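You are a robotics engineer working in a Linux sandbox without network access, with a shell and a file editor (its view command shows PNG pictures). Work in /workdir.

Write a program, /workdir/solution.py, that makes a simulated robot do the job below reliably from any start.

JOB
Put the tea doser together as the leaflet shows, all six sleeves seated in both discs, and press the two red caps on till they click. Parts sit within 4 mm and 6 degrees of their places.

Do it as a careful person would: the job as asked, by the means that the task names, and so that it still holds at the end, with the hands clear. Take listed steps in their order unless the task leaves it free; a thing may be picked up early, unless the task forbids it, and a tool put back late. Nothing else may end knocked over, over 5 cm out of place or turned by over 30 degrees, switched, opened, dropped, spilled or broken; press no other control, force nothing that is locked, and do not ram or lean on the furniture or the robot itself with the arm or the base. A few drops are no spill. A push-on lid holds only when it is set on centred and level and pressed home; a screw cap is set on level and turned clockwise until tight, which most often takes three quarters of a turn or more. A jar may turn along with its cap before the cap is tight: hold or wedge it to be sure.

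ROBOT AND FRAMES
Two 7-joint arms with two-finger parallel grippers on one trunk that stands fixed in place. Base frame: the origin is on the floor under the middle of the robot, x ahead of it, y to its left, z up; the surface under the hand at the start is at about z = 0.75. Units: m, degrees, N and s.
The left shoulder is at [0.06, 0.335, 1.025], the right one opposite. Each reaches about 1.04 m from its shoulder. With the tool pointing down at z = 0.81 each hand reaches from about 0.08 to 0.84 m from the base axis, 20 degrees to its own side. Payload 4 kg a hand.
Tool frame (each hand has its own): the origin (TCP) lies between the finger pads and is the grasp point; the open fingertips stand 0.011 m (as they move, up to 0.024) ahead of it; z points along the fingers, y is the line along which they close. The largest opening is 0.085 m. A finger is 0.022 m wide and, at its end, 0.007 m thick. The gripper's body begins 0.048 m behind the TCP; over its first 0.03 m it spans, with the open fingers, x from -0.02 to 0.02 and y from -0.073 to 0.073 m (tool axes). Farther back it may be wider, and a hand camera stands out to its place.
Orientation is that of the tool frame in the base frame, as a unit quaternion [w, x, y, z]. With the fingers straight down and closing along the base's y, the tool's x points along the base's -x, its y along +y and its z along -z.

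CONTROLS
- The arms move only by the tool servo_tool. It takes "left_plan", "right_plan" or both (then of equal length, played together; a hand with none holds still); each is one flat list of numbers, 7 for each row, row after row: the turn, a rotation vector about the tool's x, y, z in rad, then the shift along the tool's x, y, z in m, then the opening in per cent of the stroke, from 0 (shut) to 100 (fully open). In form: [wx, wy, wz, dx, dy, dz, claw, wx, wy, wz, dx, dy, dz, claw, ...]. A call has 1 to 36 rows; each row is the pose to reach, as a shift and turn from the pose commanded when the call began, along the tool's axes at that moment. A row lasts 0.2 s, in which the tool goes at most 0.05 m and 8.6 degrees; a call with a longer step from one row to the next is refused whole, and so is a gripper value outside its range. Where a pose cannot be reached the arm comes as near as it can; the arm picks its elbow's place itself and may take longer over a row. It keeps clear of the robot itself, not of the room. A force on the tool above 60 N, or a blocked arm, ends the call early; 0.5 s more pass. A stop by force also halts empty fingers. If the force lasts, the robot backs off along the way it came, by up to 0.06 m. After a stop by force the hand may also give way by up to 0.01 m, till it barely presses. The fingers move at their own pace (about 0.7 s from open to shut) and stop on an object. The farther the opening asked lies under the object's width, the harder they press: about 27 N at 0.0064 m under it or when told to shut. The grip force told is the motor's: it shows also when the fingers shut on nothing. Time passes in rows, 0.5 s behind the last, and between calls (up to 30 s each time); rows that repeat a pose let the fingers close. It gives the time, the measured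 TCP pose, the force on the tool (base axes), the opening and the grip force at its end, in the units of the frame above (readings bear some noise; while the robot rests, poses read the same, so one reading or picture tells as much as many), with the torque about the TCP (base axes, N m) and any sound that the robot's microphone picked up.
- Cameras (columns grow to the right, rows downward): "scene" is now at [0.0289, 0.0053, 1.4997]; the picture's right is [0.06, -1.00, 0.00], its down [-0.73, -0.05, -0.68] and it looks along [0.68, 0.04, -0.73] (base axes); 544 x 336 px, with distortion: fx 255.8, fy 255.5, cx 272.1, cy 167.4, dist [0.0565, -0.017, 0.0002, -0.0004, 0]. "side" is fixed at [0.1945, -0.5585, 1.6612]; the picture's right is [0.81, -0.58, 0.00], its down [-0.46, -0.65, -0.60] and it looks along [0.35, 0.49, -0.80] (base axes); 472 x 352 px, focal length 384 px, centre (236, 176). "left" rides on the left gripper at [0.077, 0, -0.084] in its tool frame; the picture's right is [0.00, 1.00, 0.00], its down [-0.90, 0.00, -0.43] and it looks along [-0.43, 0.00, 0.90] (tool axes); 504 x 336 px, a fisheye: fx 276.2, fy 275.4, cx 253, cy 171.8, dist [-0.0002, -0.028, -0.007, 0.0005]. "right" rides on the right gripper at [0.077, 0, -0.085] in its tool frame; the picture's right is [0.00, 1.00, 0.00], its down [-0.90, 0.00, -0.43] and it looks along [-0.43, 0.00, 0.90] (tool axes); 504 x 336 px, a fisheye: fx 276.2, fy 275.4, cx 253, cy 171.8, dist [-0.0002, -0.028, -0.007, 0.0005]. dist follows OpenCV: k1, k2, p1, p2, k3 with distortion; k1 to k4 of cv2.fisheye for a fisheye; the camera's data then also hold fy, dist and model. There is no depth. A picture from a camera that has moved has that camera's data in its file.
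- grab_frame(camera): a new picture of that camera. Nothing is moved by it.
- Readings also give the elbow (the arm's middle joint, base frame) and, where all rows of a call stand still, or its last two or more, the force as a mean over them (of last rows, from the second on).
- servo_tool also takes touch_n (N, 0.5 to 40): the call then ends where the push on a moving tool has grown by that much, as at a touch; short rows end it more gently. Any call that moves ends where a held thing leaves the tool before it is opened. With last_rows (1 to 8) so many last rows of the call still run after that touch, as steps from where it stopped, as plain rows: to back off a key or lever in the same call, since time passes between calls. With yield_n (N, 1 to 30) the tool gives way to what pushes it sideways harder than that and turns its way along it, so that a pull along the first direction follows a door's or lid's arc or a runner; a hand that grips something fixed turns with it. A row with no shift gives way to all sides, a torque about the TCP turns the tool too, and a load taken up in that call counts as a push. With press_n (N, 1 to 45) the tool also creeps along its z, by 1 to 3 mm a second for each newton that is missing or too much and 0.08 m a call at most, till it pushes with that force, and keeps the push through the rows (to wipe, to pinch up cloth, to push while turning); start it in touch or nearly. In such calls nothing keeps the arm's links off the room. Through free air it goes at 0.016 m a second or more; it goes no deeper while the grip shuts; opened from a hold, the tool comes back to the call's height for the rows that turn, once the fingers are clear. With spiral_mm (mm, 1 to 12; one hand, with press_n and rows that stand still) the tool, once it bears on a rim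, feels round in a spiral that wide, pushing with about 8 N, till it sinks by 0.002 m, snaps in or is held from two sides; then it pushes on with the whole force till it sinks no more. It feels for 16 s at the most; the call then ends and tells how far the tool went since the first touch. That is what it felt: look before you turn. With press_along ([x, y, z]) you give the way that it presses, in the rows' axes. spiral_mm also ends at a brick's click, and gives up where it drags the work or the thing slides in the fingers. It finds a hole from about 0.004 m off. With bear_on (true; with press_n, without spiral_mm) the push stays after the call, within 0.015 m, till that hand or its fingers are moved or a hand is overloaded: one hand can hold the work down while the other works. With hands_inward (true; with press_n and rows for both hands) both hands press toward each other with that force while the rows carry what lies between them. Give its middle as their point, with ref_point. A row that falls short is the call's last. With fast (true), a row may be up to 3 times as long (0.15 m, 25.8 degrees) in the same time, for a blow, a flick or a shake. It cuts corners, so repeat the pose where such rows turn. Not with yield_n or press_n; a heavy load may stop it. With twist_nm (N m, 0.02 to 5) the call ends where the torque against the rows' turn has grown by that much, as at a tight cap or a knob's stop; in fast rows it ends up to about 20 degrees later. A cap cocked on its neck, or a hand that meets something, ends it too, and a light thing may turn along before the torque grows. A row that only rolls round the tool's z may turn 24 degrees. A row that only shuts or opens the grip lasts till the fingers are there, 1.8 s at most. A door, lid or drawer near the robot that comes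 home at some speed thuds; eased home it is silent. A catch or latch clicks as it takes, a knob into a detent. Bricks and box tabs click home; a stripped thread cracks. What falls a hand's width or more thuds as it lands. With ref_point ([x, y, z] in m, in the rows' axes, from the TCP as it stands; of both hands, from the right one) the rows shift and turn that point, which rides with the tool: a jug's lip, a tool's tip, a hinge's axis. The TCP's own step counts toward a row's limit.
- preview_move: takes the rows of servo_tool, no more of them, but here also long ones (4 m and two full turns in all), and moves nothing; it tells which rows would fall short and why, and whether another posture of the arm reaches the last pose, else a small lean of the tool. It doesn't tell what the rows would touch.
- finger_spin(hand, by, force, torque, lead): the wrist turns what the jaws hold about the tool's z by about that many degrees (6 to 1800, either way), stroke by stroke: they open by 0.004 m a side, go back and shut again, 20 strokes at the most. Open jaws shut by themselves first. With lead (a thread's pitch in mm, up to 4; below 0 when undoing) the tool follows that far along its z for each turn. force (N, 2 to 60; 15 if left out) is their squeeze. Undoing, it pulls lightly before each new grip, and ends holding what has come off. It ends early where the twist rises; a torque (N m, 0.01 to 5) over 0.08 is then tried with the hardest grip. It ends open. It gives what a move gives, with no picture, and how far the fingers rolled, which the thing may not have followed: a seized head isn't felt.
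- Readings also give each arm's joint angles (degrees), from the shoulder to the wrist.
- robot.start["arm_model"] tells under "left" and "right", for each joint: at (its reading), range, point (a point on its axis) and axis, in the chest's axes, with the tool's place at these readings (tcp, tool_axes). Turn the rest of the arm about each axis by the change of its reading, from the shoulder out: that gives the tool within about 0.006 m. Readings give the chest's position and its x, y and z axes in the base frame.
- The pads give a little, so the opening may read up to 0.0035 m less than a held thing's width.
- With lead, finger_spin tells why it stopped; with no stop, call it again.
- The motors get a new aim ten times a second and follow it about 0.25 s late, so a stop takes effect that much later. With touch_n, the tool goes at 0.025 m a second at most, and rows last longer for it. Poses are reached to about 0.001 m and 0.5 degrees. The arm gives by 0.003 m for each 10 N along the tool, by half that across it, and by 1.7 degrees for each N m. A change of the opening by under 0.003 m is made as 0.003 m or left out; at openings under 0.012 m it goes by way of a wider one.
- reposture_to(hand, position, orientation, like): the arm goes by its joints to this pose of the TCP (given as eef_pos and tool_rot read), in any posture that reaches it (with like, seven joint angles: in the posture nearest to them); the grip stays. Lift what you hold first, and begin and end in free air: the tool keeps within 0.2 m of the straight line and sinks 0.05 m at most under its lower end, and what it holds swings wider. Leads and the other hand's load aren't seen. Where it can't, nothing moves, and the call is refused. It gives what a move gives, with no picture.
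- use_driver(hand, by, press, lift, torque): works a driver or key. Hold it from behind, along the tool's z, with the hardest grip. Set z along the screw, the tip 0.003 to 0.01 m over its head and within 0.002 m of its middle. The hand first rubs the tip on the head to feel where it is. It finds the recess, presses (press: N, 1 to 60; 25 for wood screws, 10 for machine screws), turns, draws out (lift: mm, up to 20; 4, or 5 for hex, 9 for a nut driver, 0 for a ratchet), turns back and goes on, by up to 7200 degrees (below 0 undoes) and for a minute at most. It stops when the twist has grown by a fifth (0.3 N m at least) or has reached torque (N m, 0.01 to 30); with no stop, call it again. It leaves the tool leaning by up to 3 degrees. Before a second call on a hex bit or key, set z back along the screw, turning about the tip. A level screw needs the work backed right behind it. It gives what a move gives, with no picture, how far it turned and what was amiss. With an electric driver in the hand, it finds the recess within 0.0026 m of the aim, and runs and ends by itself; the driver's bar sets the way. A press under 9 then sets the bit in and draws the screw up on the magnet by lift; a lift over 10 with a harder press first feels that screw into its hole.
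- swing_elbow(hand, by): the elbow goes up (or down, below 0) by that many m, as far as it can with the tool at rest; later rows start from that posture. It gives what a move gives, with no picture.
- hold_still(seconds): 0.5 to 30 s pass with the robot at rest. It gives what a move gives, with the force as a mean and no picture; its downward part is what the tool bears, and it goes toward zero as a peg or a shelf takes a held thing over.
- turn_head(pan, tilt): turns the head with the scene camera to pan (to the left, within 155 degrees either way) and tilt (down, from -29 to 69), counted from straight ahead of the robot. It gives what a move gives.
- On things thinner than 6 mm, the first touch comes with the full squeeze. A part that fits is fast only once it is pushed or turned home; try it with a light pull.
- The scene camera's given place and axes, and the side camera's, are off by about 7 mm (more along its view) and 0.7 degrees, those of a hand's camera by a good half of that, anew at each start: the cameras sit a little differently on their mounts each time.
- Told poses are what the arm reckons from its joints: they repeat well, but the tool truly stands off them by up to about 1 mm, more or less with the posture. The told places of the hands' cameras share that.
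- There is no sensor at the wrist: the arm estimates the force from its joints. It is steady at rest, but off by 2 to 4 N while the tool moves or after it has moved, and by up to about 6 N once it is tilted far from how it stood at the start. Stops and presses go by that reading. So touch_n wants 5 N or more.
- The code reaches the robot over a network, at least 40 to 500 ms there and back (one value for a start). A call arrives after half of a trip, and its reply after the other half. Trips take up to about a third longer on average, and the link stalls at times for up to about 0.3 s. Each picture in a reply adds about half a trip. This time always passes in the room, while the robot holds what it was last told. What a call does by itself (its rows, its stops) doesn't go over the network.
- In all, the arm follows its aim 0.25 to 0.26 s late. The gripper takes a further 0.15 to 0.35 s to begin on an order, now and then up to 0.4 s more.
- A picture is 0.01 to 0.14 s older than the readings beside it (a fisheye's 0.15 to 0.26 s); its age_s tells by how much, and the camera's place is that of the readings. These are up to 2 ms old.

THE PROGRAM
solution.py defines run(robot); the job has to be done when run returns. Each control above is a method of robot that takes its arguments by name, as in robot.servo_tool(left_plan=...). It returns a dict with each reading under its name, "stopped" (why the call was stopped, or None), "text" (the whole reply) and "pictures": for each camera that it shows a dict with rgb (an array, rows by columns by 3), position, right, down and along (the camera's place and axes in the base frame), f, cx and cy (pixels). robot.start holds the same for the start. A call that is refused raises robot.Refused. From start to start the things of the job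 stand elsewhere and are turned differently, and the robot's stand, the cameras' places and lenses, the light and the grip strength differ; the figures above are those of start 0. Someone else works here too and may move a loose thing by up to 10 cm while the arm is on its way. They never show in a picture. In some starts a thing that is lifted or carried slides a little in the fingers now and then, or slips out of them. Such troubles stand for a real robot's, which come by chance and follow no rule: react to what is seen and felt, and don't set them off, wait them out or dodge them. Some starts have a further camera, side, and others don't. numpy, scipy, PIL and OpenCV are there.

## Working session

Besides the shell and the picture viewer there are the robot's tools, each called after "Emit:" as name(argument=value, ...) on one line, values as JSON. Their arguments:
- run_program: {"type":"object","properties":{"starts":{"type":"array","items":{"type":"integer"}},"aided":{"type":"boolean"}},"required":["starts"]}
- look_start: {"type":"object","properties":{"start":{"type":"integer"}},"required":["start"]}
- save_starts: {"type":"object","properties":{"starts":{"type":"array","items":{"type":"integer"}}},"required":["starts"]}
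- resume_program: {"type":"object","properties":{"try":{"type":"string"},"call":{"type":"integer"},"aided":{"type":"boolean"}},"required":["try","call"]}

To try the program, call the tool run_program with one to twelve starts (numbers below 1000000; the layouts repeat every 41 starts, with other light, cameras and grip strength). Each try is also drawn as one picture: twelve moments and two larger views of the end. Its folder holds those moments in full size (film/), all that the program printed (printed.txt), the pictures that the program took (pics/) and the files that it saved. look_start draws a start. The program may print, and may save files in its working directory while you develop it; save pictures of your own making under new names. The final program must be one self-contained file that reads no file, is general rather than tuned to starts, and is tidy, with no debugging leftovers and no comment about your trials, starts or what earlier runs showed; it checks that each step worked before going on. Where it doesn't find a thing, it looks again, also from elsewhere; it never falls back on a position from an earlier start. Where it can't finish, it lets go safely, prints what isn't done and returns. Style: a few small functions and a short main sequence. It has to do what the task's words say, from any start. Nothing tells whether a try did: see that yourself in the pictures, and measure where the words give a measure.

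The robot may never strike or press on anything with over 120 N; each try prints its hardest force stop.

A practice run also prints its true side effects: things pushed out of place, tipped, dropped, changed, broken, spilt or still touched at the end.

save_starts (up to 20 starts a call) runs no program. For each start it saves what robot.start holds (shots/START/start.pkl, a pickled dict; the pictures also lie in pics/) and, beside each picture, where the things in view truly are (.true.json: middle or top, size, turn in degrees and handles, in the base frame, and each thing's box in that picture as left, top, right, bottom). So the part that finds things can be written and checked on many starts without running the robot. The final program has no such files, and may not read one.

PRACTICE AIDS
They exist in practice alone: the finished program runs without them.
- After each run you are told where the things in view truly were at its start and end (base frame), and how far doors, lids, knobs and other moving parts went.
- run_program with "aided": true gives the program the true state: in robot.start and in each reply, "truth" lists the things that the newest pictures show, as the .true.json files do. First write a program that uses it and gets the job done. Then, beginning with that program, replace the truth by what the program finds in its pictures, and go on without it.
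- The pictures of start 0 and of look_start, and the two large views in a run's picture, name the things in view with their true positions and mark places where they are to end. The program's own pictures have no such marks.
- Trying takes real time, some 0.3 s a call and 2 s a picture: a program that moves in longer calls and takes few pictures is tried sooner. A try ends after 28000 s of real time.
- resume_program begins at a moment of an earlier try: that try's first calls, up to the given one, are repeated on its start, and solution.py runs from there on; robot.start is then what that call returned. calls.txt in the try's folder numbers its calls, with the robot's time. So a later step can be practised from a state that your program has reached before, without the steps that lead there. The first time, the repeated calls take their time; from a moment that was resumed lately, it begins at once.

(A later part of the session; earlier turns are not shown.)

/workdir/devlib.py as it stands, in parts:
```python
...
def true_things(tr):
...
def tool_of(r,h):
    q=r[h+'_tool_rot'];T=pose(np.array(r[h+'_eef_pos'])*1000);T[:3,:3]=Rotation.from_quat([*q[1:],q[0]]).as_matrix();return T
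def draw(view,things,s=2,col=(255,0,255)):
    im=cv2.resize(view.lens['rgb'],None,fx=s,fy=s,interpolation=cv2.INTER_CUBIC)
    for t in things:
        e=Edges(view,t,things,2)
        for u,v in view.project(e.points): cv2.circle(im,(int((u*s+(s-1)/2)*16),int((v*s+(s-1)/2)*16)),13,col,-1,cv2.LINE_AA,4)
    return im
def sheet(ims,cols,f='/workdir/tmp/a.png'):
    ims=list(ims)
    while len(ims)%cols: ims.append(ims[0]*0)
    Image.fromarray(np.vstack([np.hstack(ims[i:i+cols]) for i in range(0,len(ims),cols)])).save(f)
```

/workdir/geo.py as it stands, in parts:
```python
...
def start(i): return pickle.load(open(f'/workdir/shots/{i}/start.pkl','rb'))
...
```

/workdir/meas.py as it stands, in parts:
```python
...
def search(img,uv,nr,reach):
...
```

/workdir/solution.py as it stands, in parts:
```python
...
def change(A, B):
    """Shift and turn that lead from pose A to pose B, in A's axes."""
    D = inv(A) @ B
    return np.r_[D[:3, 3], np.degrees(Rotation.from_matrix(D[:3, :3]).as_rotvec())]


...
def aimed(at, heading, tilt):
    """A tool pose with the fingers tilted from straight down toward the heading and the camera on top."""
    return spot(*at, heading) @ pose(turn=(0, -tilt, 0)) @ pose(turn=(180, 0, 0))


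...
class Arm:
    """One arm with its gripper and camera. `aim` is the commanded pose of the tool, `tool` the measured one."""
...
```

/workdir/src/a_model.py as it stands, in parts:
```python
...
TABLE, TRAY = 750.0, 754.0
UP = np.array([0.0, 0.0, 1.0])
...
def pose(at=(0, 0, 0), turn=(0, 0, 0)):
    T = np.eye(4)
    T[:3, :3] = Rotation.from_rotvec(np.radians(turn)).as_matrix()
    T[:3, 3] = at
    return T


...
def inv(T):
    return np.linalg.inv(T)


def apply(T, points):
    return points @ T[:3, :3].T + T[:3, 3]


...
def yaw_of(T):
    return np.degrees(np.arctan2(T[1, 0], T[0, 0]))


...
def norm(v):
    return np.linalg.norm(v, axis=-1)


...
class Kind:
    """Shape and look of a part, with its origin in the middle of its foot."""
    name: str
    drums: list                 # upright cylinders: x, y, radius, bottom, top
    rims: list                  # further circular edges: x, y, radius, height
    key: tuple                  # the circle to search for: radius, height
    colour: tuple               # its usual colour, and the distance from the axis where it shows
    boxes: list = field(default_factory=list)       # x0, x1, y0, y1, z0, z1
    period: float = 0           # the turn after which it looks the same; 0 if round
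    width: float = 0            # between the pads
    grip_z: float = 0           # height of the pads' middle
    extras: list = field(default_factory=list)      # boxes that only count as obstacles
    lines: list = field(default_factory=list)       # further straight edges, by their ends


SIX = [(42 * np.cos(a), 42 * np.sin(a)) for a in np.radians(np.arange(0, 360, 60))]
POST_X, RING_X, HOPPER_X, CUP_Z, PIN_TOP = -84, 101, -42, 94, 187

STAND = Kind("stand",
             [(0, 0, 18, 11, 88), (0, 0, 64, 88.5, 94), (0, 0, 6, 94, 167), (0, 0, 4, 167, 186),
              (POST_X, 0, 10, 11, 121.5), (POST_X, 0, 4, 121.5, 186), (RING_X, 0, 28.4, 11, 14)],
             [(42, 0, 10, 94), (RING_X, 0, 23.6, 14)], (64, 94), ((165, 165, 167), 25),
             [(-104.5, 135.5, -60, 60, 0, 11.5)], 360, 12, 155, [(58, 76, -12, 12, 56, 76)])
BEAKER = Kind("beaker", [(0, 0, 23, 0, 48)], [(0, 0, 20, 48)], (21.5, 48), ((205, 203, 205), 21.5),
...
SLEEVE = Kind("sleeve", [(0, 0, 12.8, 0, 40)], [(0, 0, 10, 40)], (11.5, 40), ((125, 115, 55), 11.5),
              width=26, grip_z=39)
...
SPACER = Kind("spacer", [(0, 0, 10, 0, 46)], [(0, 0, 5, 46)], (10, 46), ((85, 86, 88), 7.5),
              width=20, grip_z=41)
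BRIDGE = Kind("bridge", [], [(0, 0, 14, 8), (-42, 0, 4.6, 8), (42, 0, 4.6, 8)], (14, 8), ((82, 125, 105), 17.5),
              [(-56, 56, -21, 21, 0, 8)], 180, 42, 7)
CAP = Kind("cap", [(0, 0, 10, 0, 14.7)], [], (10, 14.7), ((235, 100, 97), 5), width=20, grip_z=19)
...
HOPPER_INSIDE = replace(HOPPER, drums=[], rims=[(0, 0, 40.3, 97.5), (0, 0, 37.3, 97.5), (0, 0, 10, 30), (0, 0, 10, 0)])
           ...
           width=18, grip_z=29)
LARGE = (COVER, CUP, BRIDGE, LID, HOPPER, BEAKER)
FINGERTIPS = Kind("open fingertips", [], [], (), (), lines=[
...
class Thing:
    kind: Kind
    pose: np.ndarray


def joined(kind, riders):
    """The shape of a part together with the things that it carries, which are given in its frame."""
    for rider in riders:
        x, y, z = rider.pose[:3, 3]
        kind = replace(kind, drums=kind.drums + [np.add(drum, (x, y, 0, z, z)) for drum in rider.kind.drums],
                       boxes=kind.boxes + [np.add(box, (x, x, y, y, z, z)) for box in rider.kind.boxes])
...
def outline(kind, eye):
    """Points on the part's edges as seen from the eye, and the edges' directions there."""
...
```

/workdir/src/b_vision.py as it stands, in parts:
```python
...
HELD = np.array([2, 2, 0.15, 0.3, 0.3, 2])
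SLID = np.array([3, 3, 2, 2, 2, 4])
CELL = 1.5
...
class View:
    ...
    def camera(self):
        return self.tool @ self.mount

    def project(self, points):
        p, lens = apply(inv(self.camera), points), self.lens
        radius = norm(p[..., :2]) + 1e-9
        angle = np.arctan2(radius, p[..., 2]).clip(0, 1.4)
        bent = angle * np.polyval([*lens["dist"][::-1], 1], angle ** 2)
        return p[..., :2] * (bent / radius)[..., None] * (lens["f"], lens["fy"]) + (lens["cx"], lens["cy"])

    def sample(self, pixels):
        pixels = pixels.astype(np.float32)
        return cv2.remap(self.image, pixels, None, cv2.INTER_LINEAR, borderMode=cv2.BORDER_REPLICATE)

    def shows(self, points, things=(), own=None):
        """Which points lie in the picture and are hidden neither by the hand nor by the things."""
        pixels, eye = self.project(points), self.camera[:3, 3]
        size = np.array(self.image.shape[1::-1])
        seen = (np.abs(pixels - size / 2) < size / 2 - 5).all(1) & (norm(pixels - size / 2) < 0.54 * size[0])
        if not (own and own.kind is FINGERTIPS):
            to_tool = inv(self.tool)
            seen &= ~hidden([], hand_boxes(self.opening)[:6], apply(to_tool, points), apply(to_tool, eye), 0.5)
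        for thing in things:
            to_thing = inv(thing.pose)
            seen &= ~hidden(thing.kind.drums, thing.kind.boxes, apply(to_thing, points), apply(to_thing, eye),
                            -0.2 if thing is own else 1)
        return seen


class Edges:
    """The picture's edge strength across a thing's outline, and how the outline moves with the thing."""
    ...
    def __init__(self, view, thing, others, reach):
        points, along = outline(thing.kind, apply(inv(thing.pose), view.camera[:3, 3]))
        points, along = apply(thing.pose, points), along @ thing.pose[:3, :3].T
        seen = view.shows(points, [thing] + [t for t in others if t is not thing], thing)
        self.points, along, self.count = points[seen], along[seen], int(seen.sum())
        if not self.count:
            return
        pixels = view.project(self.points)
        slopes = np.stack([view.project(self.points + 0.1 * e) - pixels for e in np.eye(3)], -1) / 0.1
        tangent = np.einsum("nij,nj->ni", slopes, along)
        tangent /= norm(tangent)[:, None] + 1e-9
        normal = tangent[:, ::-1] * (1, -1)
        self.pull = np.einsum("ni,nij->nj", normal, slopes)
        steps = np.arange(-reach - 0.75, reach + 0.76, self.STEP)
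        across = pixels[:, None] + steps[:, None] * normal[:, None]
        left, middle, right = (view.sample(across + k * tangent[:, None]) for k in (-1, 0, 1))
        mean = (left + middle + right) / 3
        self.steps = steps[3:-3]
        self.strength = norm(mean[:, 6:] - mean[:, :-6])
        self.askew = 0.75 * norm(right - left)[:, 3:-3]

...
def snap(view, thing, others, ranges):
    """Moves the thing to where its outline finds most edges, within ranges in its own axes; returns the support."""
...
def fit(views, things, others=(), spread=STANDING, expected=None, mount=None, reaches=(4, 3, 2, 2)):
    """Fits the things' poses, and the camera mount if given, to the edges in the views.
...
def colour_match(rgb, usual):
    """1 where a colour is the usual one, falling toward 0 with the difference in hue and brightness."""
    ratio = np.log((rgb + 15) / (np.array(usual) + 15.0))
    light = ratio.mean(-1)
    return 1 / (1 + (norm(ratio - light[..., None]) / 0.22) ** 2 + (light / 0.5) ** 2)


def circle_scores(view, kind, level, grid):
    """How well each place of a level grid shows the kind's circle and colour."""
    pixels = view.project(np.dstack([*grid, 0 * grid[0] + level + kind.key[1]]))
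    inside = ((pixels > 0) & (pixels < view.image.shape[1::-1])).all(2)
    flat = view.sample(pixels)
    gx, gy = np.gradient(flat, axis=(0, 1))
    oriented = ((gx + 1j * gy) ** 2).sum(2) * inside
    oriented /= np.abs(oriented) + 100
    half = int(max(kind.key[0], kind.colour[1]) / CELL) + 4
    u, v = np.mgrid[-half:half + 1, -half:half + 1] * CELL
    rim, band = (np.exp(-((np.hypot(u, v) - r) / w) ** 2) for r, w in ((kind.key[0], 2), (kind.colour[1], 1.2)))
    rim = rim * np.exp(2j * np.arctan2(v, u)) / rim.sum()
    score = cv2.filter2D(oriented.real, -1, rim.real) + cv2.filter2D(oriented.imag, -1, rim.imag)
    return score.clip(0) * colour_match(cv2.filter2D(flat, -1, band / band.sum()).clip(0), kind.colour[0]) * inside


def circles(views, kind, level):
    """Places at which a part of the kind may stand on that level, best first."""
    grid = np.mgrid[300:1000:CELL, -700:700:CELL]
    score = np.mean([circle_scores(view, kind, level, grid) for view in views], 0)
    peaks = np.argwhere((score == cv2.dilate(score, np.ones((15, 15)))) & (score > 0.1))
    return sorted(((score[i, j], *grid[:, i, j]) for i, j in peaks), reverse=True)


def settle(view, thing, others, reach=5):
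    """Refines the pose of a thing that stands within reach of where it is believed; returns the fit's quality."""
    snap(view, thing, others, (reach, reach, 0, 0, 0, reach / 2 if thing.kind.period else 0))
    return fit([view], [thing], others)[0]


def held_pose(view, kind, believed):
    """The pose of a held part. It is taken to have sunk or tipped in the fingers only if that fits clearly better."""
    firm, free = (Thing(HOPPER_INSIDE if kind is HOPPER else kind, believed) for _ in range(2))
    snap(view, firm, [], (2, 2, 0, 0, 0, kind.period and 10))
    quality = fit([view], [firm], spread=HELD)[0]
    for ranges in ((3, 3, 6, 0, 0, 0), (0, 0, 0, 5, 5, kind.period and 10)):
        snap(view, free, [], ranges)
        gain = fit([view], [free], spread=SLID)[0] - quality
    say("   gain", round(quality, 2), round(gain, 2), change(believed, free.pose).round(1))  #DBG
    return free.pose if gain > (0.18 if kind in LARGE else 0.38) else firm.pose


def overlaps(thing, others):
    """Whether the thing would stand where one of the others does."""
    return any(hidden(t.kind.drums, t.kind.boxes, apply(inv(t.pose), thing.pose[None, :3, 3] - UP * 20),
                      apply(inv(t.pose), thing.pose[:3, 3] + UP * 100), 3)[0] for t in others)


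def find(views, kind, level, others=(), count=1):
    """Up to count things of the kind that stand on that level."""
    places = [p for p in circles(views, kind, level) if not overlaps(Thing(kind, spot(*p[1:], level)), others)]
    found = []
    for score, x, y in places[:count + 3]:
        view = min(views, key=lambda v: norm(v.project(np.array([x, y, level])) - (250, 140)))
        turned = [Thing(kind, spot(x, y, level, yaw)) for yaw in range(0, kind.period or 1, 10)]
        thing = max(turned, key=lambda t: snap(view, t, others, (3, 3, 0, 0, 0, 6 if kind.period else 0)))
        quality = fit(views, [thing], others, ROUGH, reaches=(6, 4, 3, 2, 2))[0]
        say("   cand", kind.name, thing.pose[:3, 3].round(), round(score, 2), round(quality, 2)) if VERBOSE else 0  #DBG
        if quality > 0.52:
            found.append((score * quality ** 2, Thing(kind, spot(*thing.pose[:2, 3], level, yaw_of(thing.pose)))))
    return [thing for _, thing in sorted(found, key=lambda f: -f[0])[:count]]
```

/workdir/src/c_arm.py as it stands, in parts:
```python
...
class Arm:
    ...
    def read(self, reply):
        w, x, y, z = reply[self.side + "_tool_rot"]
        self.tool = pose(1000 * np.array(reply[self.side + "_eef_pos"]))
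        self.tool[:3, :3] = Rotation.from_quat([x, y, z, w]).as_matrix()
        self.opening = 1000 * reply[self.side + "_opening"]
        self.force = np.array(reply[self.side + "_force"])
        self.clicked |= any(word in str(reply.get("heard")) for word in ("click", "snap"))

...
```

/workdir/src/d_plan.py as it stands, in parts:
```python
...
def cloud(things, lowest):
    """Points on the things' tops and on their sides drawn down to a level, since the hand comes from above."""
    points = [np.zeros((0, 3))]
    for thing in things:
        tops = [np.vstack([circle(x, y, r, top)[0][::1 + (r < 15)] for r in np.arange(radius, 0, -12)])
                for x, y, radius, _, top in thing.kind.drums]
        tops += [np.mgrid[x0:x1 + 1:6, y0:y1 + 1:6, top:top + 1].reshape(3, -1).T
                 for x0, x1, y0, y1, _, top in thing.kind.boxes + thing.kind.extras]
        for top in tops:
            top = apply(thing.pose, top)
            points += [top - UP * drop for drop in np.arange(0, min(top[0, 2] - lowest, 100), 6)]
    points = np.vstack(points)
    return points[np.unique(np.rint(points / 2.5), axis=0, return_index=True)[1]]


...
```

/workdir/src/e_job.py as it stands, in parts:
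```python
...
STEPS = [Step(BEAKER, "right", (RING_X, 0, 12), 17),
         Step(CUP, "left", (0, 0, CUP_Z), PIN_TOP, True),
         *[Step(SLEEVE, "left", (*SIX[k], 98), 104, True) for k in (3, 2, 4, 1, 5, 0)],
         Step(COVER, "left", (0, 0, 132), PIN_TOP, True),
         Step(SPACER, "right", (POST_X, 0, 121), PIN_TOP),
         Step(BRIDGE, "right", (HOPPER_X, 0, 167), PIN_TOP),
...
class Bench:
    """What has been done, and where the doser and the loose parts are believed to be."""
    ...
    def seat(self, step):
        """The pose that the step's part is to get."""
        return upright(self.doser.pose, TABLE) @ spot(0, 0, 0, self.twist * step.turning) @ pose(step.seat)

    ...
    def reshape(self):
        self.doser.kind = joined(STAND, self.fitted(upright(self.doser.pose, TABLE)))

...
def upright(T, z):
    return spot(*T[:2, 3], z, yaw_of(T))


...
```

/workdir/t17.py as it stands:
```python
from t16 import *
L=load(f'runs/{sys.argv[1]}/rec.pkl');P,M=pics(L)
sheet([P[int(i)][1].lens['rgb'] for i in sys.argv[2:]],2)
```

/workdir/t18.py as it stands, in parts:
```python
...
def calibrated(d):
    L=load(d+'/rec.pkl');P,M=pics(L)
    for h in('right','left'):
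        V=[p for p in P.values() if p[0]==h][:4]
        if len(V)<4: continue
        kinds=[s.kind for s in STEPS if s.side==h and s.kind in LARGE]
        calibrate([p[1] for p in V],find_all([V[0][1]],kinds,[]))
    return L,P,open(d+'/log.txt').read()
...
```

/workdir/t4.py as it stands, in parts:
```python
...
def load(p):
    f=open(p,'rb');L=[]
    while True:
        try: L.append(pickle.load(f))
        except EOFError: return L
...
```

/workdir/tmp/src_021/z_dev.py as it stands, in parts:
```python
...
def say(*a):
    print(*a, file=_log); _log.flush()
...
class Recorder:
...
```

```bash
cd /workdir && grep -B1 -m2 'fell short' runs/022_start9/log.txt | cut -c1-220; for d in runs/020_* runs/022_*; do echo -n "$d: "; ./lg $(basename $d) 9000 | grep -E '^STEP' | awk '{n=gsub(/\| down/,"&"); printf "%s%d ", substr($2,1,2), n}'; echo; done
cat > t26.py <<'EOF'
from t18 import *
def steps(log,L):
    """per STEP: name, list of (pic,tag), final tool pose at the last 'down'"""
    out=[]
    for chunk in log.split('\nSTEP ')[1:]:
        name=chunk.split(' tilt')[0];p=[int(i) for i in re.findall(r'\[pic (\d+) \]',chunk)]
        m=re.search(r'\[pic (\d+) \]\n(?: +TRUTH.*\n)*   SEATED',chunk)
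        if m: out.append((name,[i for i in p if i<=int(m[1])]))
    return out
def job(d):
    L,P,log=calibrated(d);S=steps(log,L)
    if len(S)<15: return None
    bench=Bench();ins={};res={};looks={}
    for k,(name,p) in enumerate(S):
        if k<10: continue
        step=STEPS[k];bench.done=STEPS[:k];bench.reshape()
        h,v,tr=P[p[1]];TT=true_things(tr);t=min(TT,key=lambda t:norm(t.pose[:2,3]-v.tool[:2,3]));z=TRAY+12*(t.kind is BRIDGE)
        t.pose=upright(t.pose,z);settle(v,t,TT,3);hold=inv(v.tool)@upright(t.pose,z);est=[]
        for i in p[2:-1]:
            v=P[i][1];st=[t for t in true_things(P[i][2]) if t.kind is STAND]
            part=Thing(step.kind,held_pose(v,step.kind,v.tool@hold));hold=inv(v.tool)@part.pose
            if st and not est: bench.doser.pose=st[0].pose
            bench.doser.pose=upright(bench.doser.pose,TABLE);n=Edges(v,bench.doser,[part],1).count;q=settle(v,bench.doser,[part]);est.append(bench.seat(step)[:2,3])
            if k==13 and len(est)==1:
                b=Thing(BRIDGE,bench.seat(STEPS[10]));settle(v,b,[part]+[Thing(CAP,bench.seat(s)) for s in STEPS[11:13]],3);looks['stagebridge']=b.pose[:2,3]
        # tool at the last touch stop before release
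        j=[j for j in range(p[2],p[-1]) if L[j][0]=='servo_tool' and L[j][1].get('touch_n')][-1]
        ins[k]=(tool_of(L[j][2],'right')@hold)[:2,3];res[k]=est
        v=P[p[-1]][1]
        if k in(10,11,12):
            b=Thing(BRIDGE,bench.seat(STEPS[10]));q=settle(v,b,[Thing(CAP,bench.seat(s)) for s in STEPS[11:k+1]],3);looks[k]=b.pose[:2,3]
        if k==13:
            b=Thing(HOPPER_INSIDE,bench.seat(STEPS[13]));q=settle(v,b,[],3);looks['hop']=b.pose[:2,3]
    ref=ins[13]
    return d,np.array([*[e-ref for e in res[13][:3]],looks['stagebridge']-ref,ins[10]-ref,(ins[11]+ins[12])/2-ref,looks[10]-ref,looks[11]-ref,looks[12]-ref,looks['hop']-ref,ins[14]-ref,*[e-ref for e in res[14][:2]]])
if __name__=='__main__':
    with Pool(2) as p: R=[r for r in p.map(job,sorted(glob.glob('runs/02[02]*'))) if r]
    A=np.array([r[1] for r in R])
    for k,n in enumerate(['stage','hover','low','stagebridge','bridge ins','caps ins','look bridge','look cap1','look cap2','look hopper','lid ins','lid stage','lid hover']): print(f'{n:12}',A[:,k].mean(0),A[:,k].std(0),norm(A[:,k]).round(1))
EOF
python t26.py
```

```text
      servo left 12 {} at [612.4  35.8 993.7] miss [-23.6 -96.   -4.2   0.4  12.   -0.7] F [-2.9 -0.5 -0.6] open 32.4  t=306.2 ['left hand out of reach, approached as far as the arm can: row 7 (row 7: joint 1 at its end 
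TROUBLE the left arm was held up: it fell short
--
      servo left 12 {} at [611.5  35.4 994.2] miss [-23.5 -95.9  -4.7   0.7  12.1  -0.9] F [-1.9  1.  -2.1] open 31.9  t=367.7 ['left hand out of reach, approached as far as the arm can: row 7 (row 7: joint 1 at its end 
TROUBLE the left arm was held up: it fell short
runs/020_start0: be1 cu1 sl1 sl0 sl1 sl1 sl1 sl1 sl1 co1 sp5 br1 ca2 ca1 ho1 li1 
runs/020_start1: be0 be1 cu1 sl2 sl1 sl1 sl1 sl1 sl1 co1 sp17 sp1 br1 ca1 ca1 ho1 li1 
runs/020_start3: be2 cu1 sl1 sl1 sl1 sl8 sl1 sl1 co1 sp1 br1 ca1 ca1 ho1 li1 
runs/020_start4: be1 cu1 sl1 sl1 sl1 sl1 sl1 sl1 co1 sp4 br1 ca4 ca1 ho1 li1 
runs/020_start5: be1 cu1 sl1 sl1 sl1 sl1 sl1 sl1 co0 co1 sp1 br1 ca1 ca2 ho1 li1 
runs/020_start6: be1 cu1 sl1 sl1 sl1 sl1 sl1 sl1 co1 sp1 br1 ca1 ca1 ho1 li1 
runs/020_start7: be2 cu1 sl1 sl1 sl1 sl1 sl1 sl1 co1 sp1 br1 ca2 ca1 ho1 li0 li1 
runs/020_start8: be1 cu1 sl1 sl1 sl1 sl1 sl1 sl2 co1 sp1 br1 ca1 ca1 ho1 li1 
runs/022_start11: be1 cu1 sl1 sl1 sl1 sl1 sl1 sl1 co1 sp1 br1 ca2 ca1 ho6 li0 li1 
runs/022_start13: be1 cu1 sl1 sl1 sl1 sl1 sl1 sl1 co1 sp1 br1 ca1 ca1 ho1 li1 
runs/022_start14: be1 cu1 sl1 sl1 sl1 sl2 sl1 sl2 co1 sp1 br1 ca1 ca1 ho1 li1 
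runs/022_start15: be1 cu1 sl1 sl1 sl1 sl1 sl1 sl1 co1 sp1 br1 ca2 ca1 ho1 li1 
runs/022_start17: be1 cu1 sl1 sl1 sl1 sl1 sl0 sl1 sl1 co1 sp1 br1 ca1 ca1 ho17 
runs/022_start18: be1 cu1 sl1 sl1 sl2 sl1 sl1 sl1 co1 sp1 br1 ca1 ca1 ho1 li1 
runs/022_start19: be1 cu1 sl1 sl1 sl1 sl1 sl1 sl1 co1 sp1 br1 ca1 ca1 ho1 li1 
runs/022_start20: be1 cu1 sl1 sl1 sl1 sl1 sl1 sl1 co1 sp1 br1 ca1 ca1 ho1 li1 
runs/022_start23: be1 cu1 sl1 sl1 sl1 sl1 sl1 sl1 co1 sp1 br1 ca2 ca1 ho1 li1 
runs/022_start9: be1 cu1 sl1 sl1 sl0 
stage        [-0.23 -0.22] [0.77 0.64] [1.2 0.5 0.8 1.8 1.2 0.4 0.8 1.4 1.9 1.1 0.7 0.8 0.6 0.9 0.4 1. ]
hover        [-0.24  0.15] [1.   0.93] [1.2 1.2 3.6 1.7 1.3 0.4 0.8 0.8 1.4 2.  0.5 0.8 0.7 0.9 0.7 0.9]
low          [-0.1  -0.66] [0.87 4.17] [ 0.9 15.   7.4  1.4  1.1  0.4  0.4  1.   2.4  1.   0.8  0.5  0.9  0.5  0.5  1.7]
stagebridge  [ 0.08 -0.14] [0.87 0.61] [0.3 1.2 0.9 1.2 1.  1.  1.5 1.3 2.  0.7 1.5 0.3 0.9 0.1 0.6 0.9]
bridge ins   [ 0.29 -0.19] [0.96 0.78] [1.4 1.2 1.7 0.6 0.7 1.5 1.  1.2 1.9 0.6 2.  0.5 2.1 1.  0.3 1. ]
caps ins     [ 0.36 -0.12] [0.74 0.62] [0.9 1.4 0.6 0.4 0.5 0.9 1.  1.1 2.5 0.6 0.5 0.5 1.1 0.5 0.8 1.2]
look bridge  [ 0.15 -0.24] [0.93 0.7 ] [1.4 1.1 1.4 0.1 1.1 1.1 1.1 1.1 1.9 0.5 2.  0.6 1.  1.2 0.5 1.4]
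look cap1    [ 0.26 -0.19] [0.77 0.76] [0.4 1.3 0.9 0.5 1.  1.  1.1 1.7 2.1 0.3 1.7 0.4 0.8 0.9 0.7 1.4]
look cap2    [ 0.27 -0.17] [0.8  0.71] [1.5 1.4 1.1 0.5 0.7 0.9 1.3 0.7 2.  0.5 1.9 0.3 1.  0.7 0.6 0.9]
look hopper  [-0.37 -0.81] [0.57 2.96] [ 0.6 11.9  3.   1.3  0.3  0.5  0.5  0.8  1.1  1.5  0.4  0.1  0.4  0.7  0.5  0.9]
lid ins      [0.82 0.29] [0.95 0.58] [0.6 1.3 0.7 1.9 0.9 2.2 1.4 0.4 3.7 1.  0.4 1.1 0.6 0.9 0.5 0.8]
lid stage    [-0.04 -0.17] [0.79 0.7 ] [1.3 0.4 1.2 1.7 0.5 0.5 0.5 1.4 2.2 1.  0.7 0.2 0.9 0.3 1.  0.9]
lid hover    [-0.01 -0.04] [0.99 0.52] [1.4 0.8 0.8 1.7 1.  1.4 0.6 1.  2.5 1.1 0.4 0.2 1.  0.2 0.9 0.6]
```

```bash
cd /workdir && python t17.py 022_start17 280 285 305 321; awk '/STEP hopper/{f=1} f' runs/022_start17/log.txt | grep gain | head; awk '/STEP hopper/{f=1} f' runs/022_start11/log.txt | grep -E 'gain|down' | head -14
```

```text
   gain 0.65 0.04 [-0.2  0.1  0.2  0.   0.1 -0. ]
   gain 0.61 -0.03 [-1.1  0.1  0.5  0.1  0.6  0. ]
   gain 0.63 0.05 [ 0.7 -0.6  0.4 -0.4 -0.5  0. ]
   gain 0.61 0.02 [ 3.2 -0.1  0.7 -0.1 -2.2 -0. ]
   gain 0.44 0.09 [ 3.8  0.8  2.   0.6 -2.8  0. ]
   gain 0.25 0.18 [ 2.   1.3  4.3  1.8 -2.2  0. ]
   gain 0.24 0.0 [ 1.2 -2.2  3.9 -1.9 -0.7  0. ]
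   gain 0.65 0.03 [-0.  -0.1  0.1  0.2 -0.4 -0. ]
   gain 0.29 0.3 [ 1.8  1.8 -6.1  1.6 -2.2 -0. ]
   gain 0.58 0.02 [-0.7 -0.5 -0.2 -0.3  0.5 -0. ]
   down 0 [ 1.1 -0.4 31.2 -0.3 -0.4 -0.1]
   gain 0.61 0.02 [-0.4 -0.3 -0.1 -0.2  0.3 -0. ]
   down 1 [-0.3  0.1 30.3  0.4  0.1  0.1]
   down 2 [ 1.5 -0.2 31.3 -0.3 -0.3  0.2]
   down 3 [ 0.4  0.3 30.4  0.2  0.5 -0.3]
   down 4 [-0.4  1.6 30.9  0.1 -0.   0.2]
   down 5 [-1.6  0.8 -0.2 -0.3  0.1 -0.3]
   gain 0.54 -0.02 [-0.1  0.1  0.6  0.5 -0.1  0. ]
   gain 0.58 0.03 [ 0.  -0.   0.9  0.5 -0.1 -0. ]
   down 0 [ 1.3  0.   0.1  0.3 -0.5 -0.3]
```

View /workdir/tmp/a.png

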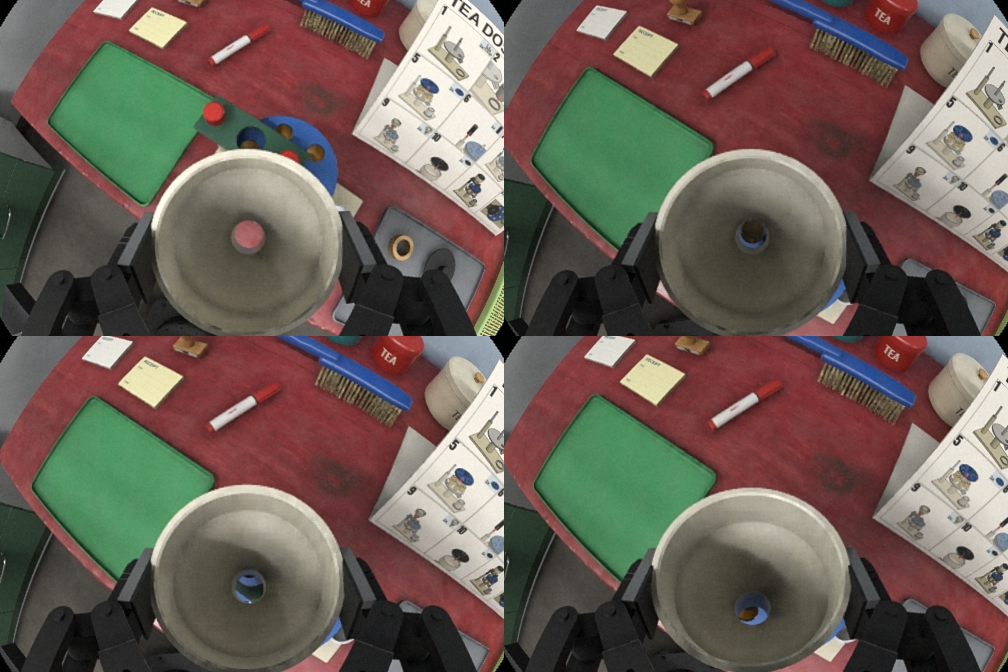

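```bash
cd /workdir && python t17.py 022_start9 119 121 123 125; python - <<'EOF'
import pickle
s=pickle.load(open('/workdir/shots/0/start.pkl','rb'))
for h in('left','right'): print([j['range'] for j in s['arm_model'][h]['joints']] if 'joints' in s['arm_model'][h] else s['arm_model'][h].keys())
EOF
sed -n 108,120p runs/022_start9/calls.txt | cut -c1-150; grep -m1 -B1 'fell short' runs/022_start9/log.txt | head -1 | cut -c150-700
```

```text
dict_keys(['at', 'range', 'point', 'axis', 'slides', 'tcp', 'tool_axes'])
dict_keys(['at', 'range', 'point', 'axis', 'slides', 'tcp', 'tool_axes'])
108 229.6 s grab_frame
109 233.6 s servo_tool
110 233.6 s grab_frame
111 234.8 s servo_tool
112 237.2 s servo_tool
113 239.4 s servo_tool
114 239.5 s grab_frame
115 241.1 s servo_tool
116 242.6 s servo_tool
117 243.8 s servo_tool
118 245.3 s servo_tool
119 245.4 s grab_frame
120 248.6 s servo_tool
ch, approached as far as the arm can: row 7 (row 7: joint 1 at its end (1 is at the shoulder); short by 0.007 m and 1.0 degrees)'] 
```

View /workdir/tmp/a.png

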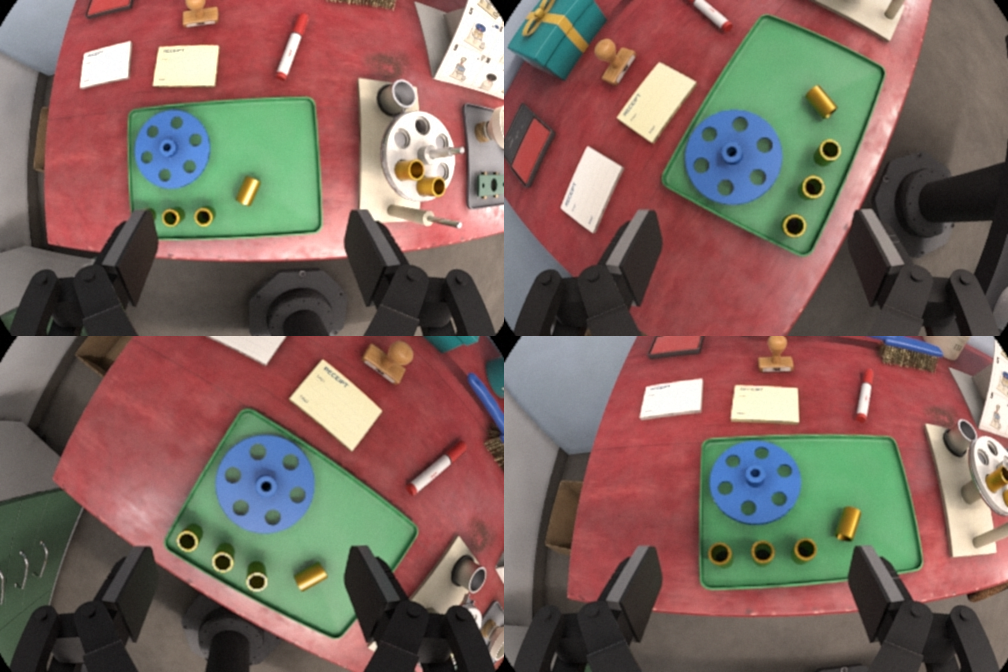

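```bash
cd /workdir && python - <<'EOF'
import pickle
s=pickle.load(open('/workdir/shots/0/start.pkl','rb'))
for h in('left','right'): print(s['arm_model'][h]['range'])
EOF
cp solution.py tmp/sol_022.py
cat > exp_prev.py <<'EOF'

def run(robot):
    np.set_printoptions(precision=1,suppress=True,linewidth=200,legacy='1.25')
    arm=Arm(robot,'left');arm.aim=arm.tool
    def preview(*targets):
        rows=[[*np.radians(s[3:]),*s[:3]/1000,50] for s in (change(arm.aim,T) for T in targets)]
        return robot.preview_move(left_plan=np.ravel(rows).tolist())
    first=True
    for at in ((470,400),(600,200),(700,150),(700,450)):
        for tilt in (-20,60):
            out=''
            for h in range(-180,180,30):
                mid=aimed((*at,1000),h/2,25)
                r=preview(mid,aimed((*at,950),h,tilt),aimed((*at,775),h,tilt))
                t=r['text']
                if first or (h==-180 and tilt==60 and at[0]==600): say({k:v for k,v in r.items() if k!='pictures'});first=False
                out+=f" {h}:{'ok' if 'short' not in t else re.findall(r'joint .|reach|robot',t)[:2]}"
            say(at,tilt,out)
import re
EOF
cat src/[a-y]_*.py src/z_dev.py exp_prev.py > solution.py
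```

```text
[[-175.0, 175.0], [-126.0, 126.0], [-175.0, 175.0], [2.0, 145.0], [-175.0, 175.0], [-117.0, 117.0], [-175.0, 175.0]]
[[-175.0, 175.0], [-126.0, 126.0], [-175.0, 175.0], [2.0, 145.0], [-175.0, 175.0], [-117.0, 117.0], [-175.0, 175.0]]
```

Emit:
resume_program(try="022_start9", call=118, aided=true)

```text
start 9: the program crashed; ended at 245 s after 0 calls; force stops 0; side effects: none; picture: runs/023_start9/film.png
truly, at the start (base frame, m): doser stand middle [0.689, -0.021, 0.844], turned -2.0 degrees; cup disc middle [0.681, 0.182, 0.769], turned -72.0 degrees; cover disc middle [0.673, 0.336, 0.768], turned -72.0 degrees; dosing sleeve middle [0.567, 0.376, 0.774], turned -87.0 degrees; dosing sleeve middle [0.569, 0.327, 0.774], turned -87.0 degrees; dosing sleeve middle [0.572, 0.278, 0.774], turned -87.0 degrees; dosing sleeve middle [0.574, 0.229, 0.774], turned -87.0 degrees; dosing sleeve middle [0.577, 0.18, 0.774], turned -87.0 degrees; dosing sleeve middle [0.579, 0.132, 0.774], turned -87.0 degrees; spacer middle [0.609, -0.384, 0.777], turned -90.0 degrees; hopper bridge middle [0.609, -0.291, 0.77], turned -90.0 degrees; hopper middle [0.719, -0.268, 0.803], turned -90.0 degrees; hopper lid middle [0.719, -0.378, 0.768], turned -90.0 degrees; catch beaker middle [0.719, -0.476, 0.778], turned -90.0 degrees; retaining cap middle [0.609, -0.434, 0.762], turned -90.0 degrees; retaining cap middle [0.609, -0.484, 0.762], turned -90.0 degrees
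truly, at the end (base frame, m): doser stand middle [0.673, -0.025, 0.844], turned -2.0 degrees; cup disc middle [0.656, -0.025, 0.859], turned -61.0 degrees; cover disc middle [0.673, 0.336, 0.768], turned -72.0 degrees; dosing sleeve middle [0.567, 0.376, 0.774], turned -87.0 degrees; dosing sleeve middle [0.569, 0.327, 0.774], turned -87.0 degrees; dosing sleeve middle [0.572, 0.278, 0.774], turned -87.0 degrees; dosing sleeve middle [0.608, 0.215, 0.767], turned -114.0 degrees; dosing sleeve middle [0.636, 0.012, 0.868], turned -65.0 degrees; dosing sleeve middle [0.615, -0.024, 0.868], turned -49.0 degrees; spacer middle [0.609, -0.384, 0.777], turned -90.0 degrees; hopper bridge middle [0.609, -0.291, 0.77], turned -90.0 degrees; hopper middle [0.719, -0.268, 0.803], turned -90.0 degrees; hopper lid middle [0.719, -0.378, 0.768], turned -90.0 degrees; catch beaker middle [0.757, -0.027, 0.786], turned -81.0 degrees; retaining cap middle [0.609, -0.434, 0.762], turned -90.0 degrees; retaining cap middle [0.609, -0.484, 0.762], turned -90.0 degrees
Traceback (most recent call last):
  File "solution.py", line 1055, in run
    arm=Arm(robot,'left');arm.aim=arm.tool
  File "solution.py", line 480, in __init__
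    self.mount, self.calibrated = inv(self.tool) @ camera_pose(robot.start["pictures"][side]), False
                                                               ~~~~~~~~~~~~~~~~~~~~~~~^^^^^^
KeyError: 'left'
```

```bash
cd /workdir && cut -c1-700 runs/023*/log.txt
```

```text
(no output)
```

```bash
cd /workdir && cat > exp_head.py <<'EOF'

import re
def resumed(robot, done):
    np.set_printoptions(precision=1,suppress=True,linewidth=200,legacy='1.25')
    rec=Recorder(robot)
    rec.start=dict(robot.start,pictures={h:robot.grab_frame(camera=h)['pictures'][h] for h in('left','right')})
    arms={s:Arm(rec,s) for s in('left','right')};bench=Bench()
    for a in arms.values(): a.asked=a.opening
    bench.done,bench.todo=STEPS[:done],STEPS[done:];bench.reshape()
    return rec,arms,bench
EOF
sed -i "s/^    arm=Arm(robot,'left');arm.aim=arm.tool/    arm=resumed(robot,4)[1]['left']/" exp_prev.py; cat src/[a-y]_*.py src/z_dev.py exp_head.py exp_prev.py > solution.py
```

```text
(no output)
```

Emit:
resume_program(try="022_start9", call=118)

```text
start 9: the program ran to its end; ended at 255 s after 98 calls; force stops 0; side effects: none; picture: runs/024_start9/film.png
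truly, at the start (base frame, m): doser stand middle [0.689, -0.021, 0.844], turned -2.0 degrees; cup disc middle [0.681, 0.182, 0.769], turned -72.0 degrees; cover disc middle [0.673, 0.336, 0.768], turned -72.0 degrees; dosing sleeve middle [0.567, 0.376, 0.774], turned -87.0 degrees; dosing sleeve middle [0.569, 0.327, 0.774], turned -87.0 degrees; dosing sleeve middle [0.572, 0.278, 0.774], turned -87.0 degrees; dosing sleeve middle [0.574, 0.229, 0.774], turned -87.0 degrees; dosing sleeve middle [0.577, 0.18, 0.774], turned -87.0 degrees; dosing sleeve middle [0.579, 0.132, 0.774], turned -87.0 degrees; spacer middle [0.609, -0.384, 0.777], turned -90.0 degrees; hopper bridge middle [0.609, -0.291, 0.77], turned -90.0 degrees; hopper middle [0.719, -0.268, 0.803], turned -90.0 degrees; hopper lid middle [0.719, -0.378, 0.768], turned -90.0 degrees; catch beaker middle [0.719, -0.476, 0.778], turned -90.0 degrees; retaining cap middle [0.609, -0.434, 0.762], turned -90.0 degrees; retaining cap middle [0.609, -0.484, 0.762], turned -90.0 degrees
truly, at the end (base frame, m): doser stand middle [0.673, -0.025, 0.844], turned -2.0 degrees; cup disc middle [0.656, -0.025, 0.859], turned -61.0 degrees; cover disc middle [0.673, 0.336, 0.768], turned -72.0 degrees; dosing sleeve middle [0.567, 0.376, 0.774], turned -87.0 degrees; dosing sleeve middle [0.569, 0.327, 0.774], turned -87.0 degrees; dosing sleeve middle [0.572, 0.278, 0.774], turned -87.0 degrees; dosing sleeve middle [0.608, 0.215, 0.767], turned -114.0 degrees; dosing sleeve middle [0.636, 0.012, 0.868], turned -65.0 degrees; dosing sleeve middle [0.615, -0.024, 0.868], turned -49.0 degrees; spacer middle [0.609, -0.384, 0.777], turned -90.0 degrees; hopper bridge middle [0.609, -0.291, 0.77], turned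 -90.0 degrees; hopper middle [0.719, -0.268, 0.803], turned -90.0 degrees; hopper lid middle [0.719, -0.378, 0.768], turned -90.0 degrees; catch beaker middle [0.757, -0.027, 0.786], turned -81.0 degrees; retaining cap middle [0.609, -0.434, 0.762], turned -90.0 degrees; retaining cap middle [0.609, -0.484, 0.762], turned -90.0 degrees
```

```bash
cd /workdir && cut -c1-900 runs/024*/log.txt
```

```text
{'stopped': None, 'text': 'every row is in reach', 'every row is in reach': ''}
(470, 400) -20  -180:ok -150:ok -120:ok -90:ok -60:ok -30:ok 0:ok 30:ok 60:ok 90:ok 120:ok 150:ok
(470, 400) 60  -180:['joint 6', 'reach'] -150:['joint 6', 'reach'] -120:ok -90:ok -60:ok -30:ok 0:['joint 4', 'reach'] 30:['joint 4', 'reach'] 60:ok 90:ok 120:ok 150:ok
(600, 200) -20  -180:ok -150:ok -120:ok -90:ok -60:ok -30:ok 0:ok 30:ok 60:ok 90:ok 120:ok 150:ok
{'stopped': None, 'text': 'left hand would fall short: row 2, 3 (row 2: joint 6 at its end (1 is at the shoulder); short by 0.028 m and 56.0 degrees; no clear posture reaches the last pose from here)', 'left hand would fall short': 'row 2, 3 (row 2: joint 6 at its end (1 is at the shoulder); short by 0.028 m and 56.0 degrees; no clear posture reaches the last pose from here)'}
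(600, 200) 60  -180:['joint 6', 'reach'] -150:['joint 6', 'reach'] -120:ok -90:ok -60:ok -30:ok 0:ok 30:ok 60:ok 90:ok 120:['joint 6', 'reach'] 150:['joint 6', 'reach']
(700, 150) -20  -180:ok -150:ok -120:ok -90:ok -60:['joint 4', 'reach'] -30:['joint 4', 'reach'] 0:['joint 4', 'reach'] 30:['joint 4', 'reach'] 60:ok 90:ok 120:ok 150:ok
(700, 150) 60  -180:['joint 4', 'reach'] -150:['joint 4', 'reach'] -120:['joint 4', 'reach'] -90:ok -60:ok -30:ok 0:ok 30:ok 60:ok 90:['joint 4', 'reach'] 120:['joint 4', 'reach'] 150:['joint 4', 'reach']
(700, 450) -20  -180:ok -150:ok -120:ok -90:ok -60:ok -30:['joint 4', 'reach'] 0:['reach'] 30:['reach'] 60:['joint 4', 'reach'] 90:ok 120:ok 150:ok
(700, 450) 60  -180:['reach'] -150:['joint 4', 'reach'] -120:['joint 4', 'reach'] -90:['joint 4', 'reach'] -60:ok -30:ok 0:ok 30:ok 60:ok 90:ok 120:['joint 4', 'reach'] 150:['joint 6', 'reach']
```

```bash
cd /workdir && python - <<'EOF'
p='src/a_model.py';s=open(p).read()
s=s.replace('''    lines: list = field(default_factory=list)       # further straight edges, by their ends
''','''    lines: list = field(default_factory=list)       # further straight edges, by their ends
    tipped: np.ndarray = field(default_factory=pose)        # how the shape lies, if it does not stand


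def lying(kind, colour):
    """A tube on its side, with the origin under its middle and x along it."""
    _, _, radius, _, length = kind.drums[0]
    return replace(kind, rims=kind.rims + [(0, 0, kind.rims[0][2], 0)], key=(radius + 1, radius), colour=(colour, 4),
                   period=180, grip_z=radius, extras=[(-radius, radius, -radius, radius, 0, z) for z in range(0, length + 1, 5)],
                   tipped=pose((-length / 2, 0, radius), (0, 90, 0)))
''')
s=s.replace('LARGE = (','FALLEN = {SLEEVE: lying(SLEEVE, (175, 135, 45)), SPACER: lying(SPACER, (60, 60, 62))}\nLARGE = (')
s=s.replace('''    kind: Kind
    pose: np.ndarray

''','''    kind: Kind
    pose: np.ndarray

    @property
    def body(self):
        """The frame in which its shape is given."""
        return self.pose @ self.kind.tipped

''')
open(p,'w').write(s)
p='src/b_vision.py';s=open(p).read()
s=s.replace('to_thing = inv(thing.pose)','to_thing = inv(thing.body)')
s=s.replace('''outline(thing.kind, apply(inv(thing.pose), view.camera[:3, 3]))
        points, along = apply(thing.pose, points), along @ thing.pose[:3, :3].T''','''outline(thing.kind, apply(inv(thing.body), view.camera[:3, 3]))
        points, along = apply(thing.body, points), along @ thing.body[:3, :3].T''')
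s=s.replace('''apply(inv(t.pose), thing.pose[None, :3, 3] - UP * 20),
                      apply(inv(t.pose), thing''','''apply(inv(t.body), thing.pose[None, :3, 3] - UP * 20),
                      apply(inv(t.body), thing''')
s=s.replace('''    snap(view, firm, [], (2, 2, 0, 0, 0, kind.period and 10))
    quality = fit([view], [firm], spread=HELD)[0]
    for ranges in ((3, 3, 6, 0, 0, 0), (0, 0, 0, 5, 5, kind.period and 10)):
        snap(view, free, [], ranges)
        gain = fit([view], [free], spread=SLID)[0] - quality
''','''    snap(view, firm, [], (2, 2, 0, 0, 0, kind.period and 10))
    quality = fit([view], [firm], spread=HELD)[0]
    for ranges in ((3, 3, 6, 0, 0, 0), (0, 0, 0, 5, 5, kind.period and 10)):
        snap(view, free, [], ranges)
        gain = fit([view], [free], spread=SLID)[0] - quality
''')
open(p,'w').write(s)
p='src/d_plan.py';s=open(p).read()
s=s.replace('top = apply(thing.pose, top)','top = apply(thing.body, top)').replace('min(top[0, 2] - lowest, 100)','min(top[:, 2].max() - lowest, 100)')
open(p,'w').write(s)
EOF
cat > t27.py <<'EOF'
from t18 import *
L,P,log=calibrated('runs/022_start9');devlib.say=print;devlib.VERBOSE=True
V=[P[i][1] for i in (119,121,123,125)]
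TT=[t for t in true_things(P[119][2]) if t.pose[2,3]>752 or t.kind is STAND]
F=find(V,FALLEN[SLEEVE],TRAY,TT);print([(f.pose[:3,3],yaw_of(f.pose)) for f in F]);print(np.array(circles(V,FALLEN[SLEEVE],TRAY)[:6]))
ims=[]
for v in V:
    u,w=v.project(F[0].pose[:3,3]+UP*13).astype(int);ims.append(draw(v,F,6)[6*w-180:6*w+180,6*u-180:6*u+180]);print(v.image[w,u])
sheet(ims,4)
EOF
python t27.py
```

```text
   cand sleeve [616. 212. 751.] 0.15 0.2
   cand sleeve [604. 225. 752.] 0.12 0.26
   cand sleeve [ 647. -139.  754.] 0.1 0.08
[]
[[   0.15  618.    212.  ]
 [   0.13  637.5   -38.5 ]
 [   0.12  600.    221.  ]
 [   0.11  609.    -83.5 ]
 [   0.1   648.   -148.  ]]Traceback (most recent call last):
  File "/workdir/t27.py", line 8, in <module>
    u,w=v.project(F[0].pose[:3,3]+UP*13).astype(int);ims.append(draw(v,F,6)[6*w-180:6*w+180,6*u-180:6*u+180]);print(v.image[w,u])
                  ~^^^
IndexError: list index out of range
```

View /workdir/tmp/a.png

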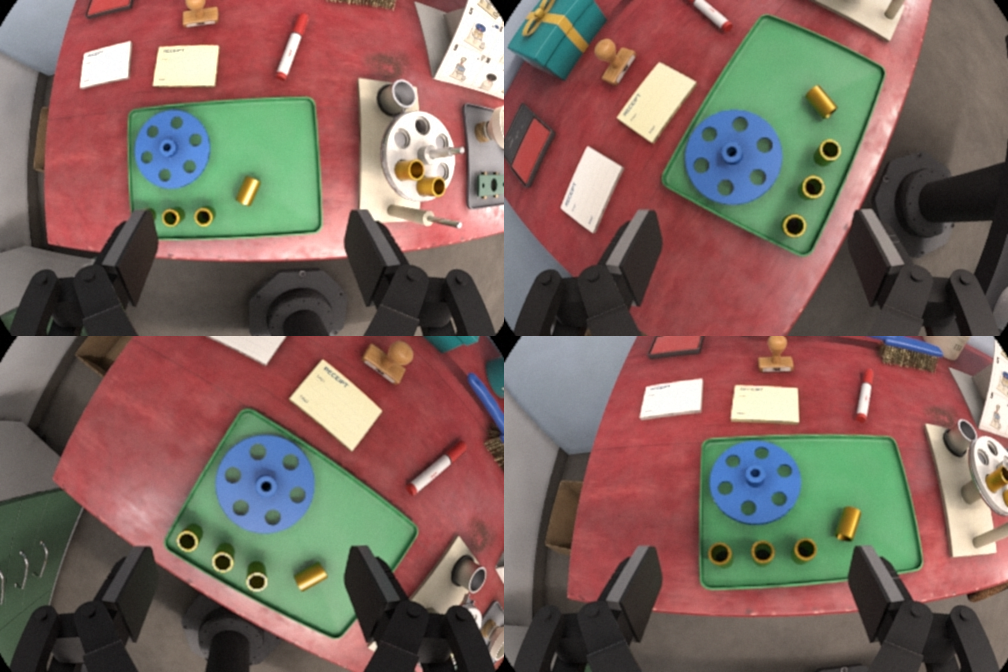

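```bash
cd /workdir && python - <<'EOF'
p='src/b_vision.py';s=open(p).read()
a=s.index('def circle_scores(');b=s.index('def settle(')
s=s[:a]+'''def templates(kind):
    """The part's outline from above, with the doubled angle of its edges, for each turn that counts."""
    half = int(max(kind.key[0], kind.colour[1], 24) / CELL) + 4
    u, v = np.mgrid[-half:half + 1, -half:half + 1] * CELL
    z = u + 1j * v
    shapes = [(abs(z) - kind.key[0], 2 * np.angle(z))]
    if kind in FALLEN.values():
        shapes = []
        for turn in np.radians(np.arange(0, 180, 15)):
            w = z * np.exp(-1j * turn)
            ends, sides = abs(w.real) + kind.tipped[0, 3], abs(w.imag) - kind.key[0]
            shapes.append((np.maximum(ends, sides), 2 * turn + np.pi * (sides > ends)))
    band = np.exp(-((abs(z) - kind.colour[1]) / 1.2) ** 2)
    rims = [np.exp(2j * angle / 2 - (off / 2) ** 2) for off, angle in shapes]
    return [rim / abs(rim).sum() for rim in rims], band / band.sum()


def place_scores(view, kind, level, grid):
    """How well each place of a level grid shows the kind's colour and each of its templates."""
    pixels = view.project(np.dstack([*grid, 0 * grid[0] + level + kind.key[1]]))
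    inside = ((pixels > 0) & (pixels < view.image.shape[1::-1])).all(2)
    flat = view.sample(pixels)
    gx, gy = np.gradient(flat, axis=(0, 1))
    oriented = ((gx + 1j * gy) ** 2).sum(2) * inside
    oriented /= np.abs(oriented) + 100
    rims, band = templates(kind)
    scores = [cv2.filter2D(oriented.real, -1, rim.real) + cv2.filter2D(oriented.imag, -1, rim.imag) for rim in rims]
    return np.clip(scores, 0, 1) * colour_match(cv2.filter2D(flat, -1, band).clip(0), kind.colour[0]) * inside


def likely_places(views, kind, level):
    """Places at which a part of the kind may be on that level, best first."""
    grid = np.mgrid[300:1000:CELL, -700:700:CELL]
    score = sum(place_scores(view, kind, level, grid) for view in views).max(0) / len(views)
    peaks = np.argwhere((score == cv2.dilate(score, np.ones((15, 15)))) & (score > 0.1))
    return sorted(((score[i, j], *grid[:, i, j]) for i, j in peaks), reverse=True)


'''.replace('2j * angle / 2','1j * angle')+s[b:]
s=s.replace('for p in circles(views','for p in likely_places(views')
open(p,'w').write(s)
EOF
sed -i 's/circles(V/likely_places(V/' t27.py; time python t27.py
```

```text
   cand sleeve [609. 215. 751.] 0.26 0.6
   cand sleeve [609. -88. 754.] 0.14 0.0
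[(array([609.1 , 214.71, 754.  ]), np.float64(156.12151138741504))]
[[  0.26 610.5  219.5 ]
 [  0.14 609.   -89.5 ]
 [  0.1  637.5  -41.5 ]]
[219.08 177.93  76.54]
[130.35  96.84  28.59]
[152.03 113.4   32.55]
[147.2  107.48  32.1 ]
real	0m7.995s
user	0m7.469s
sys	0m0.561s
```

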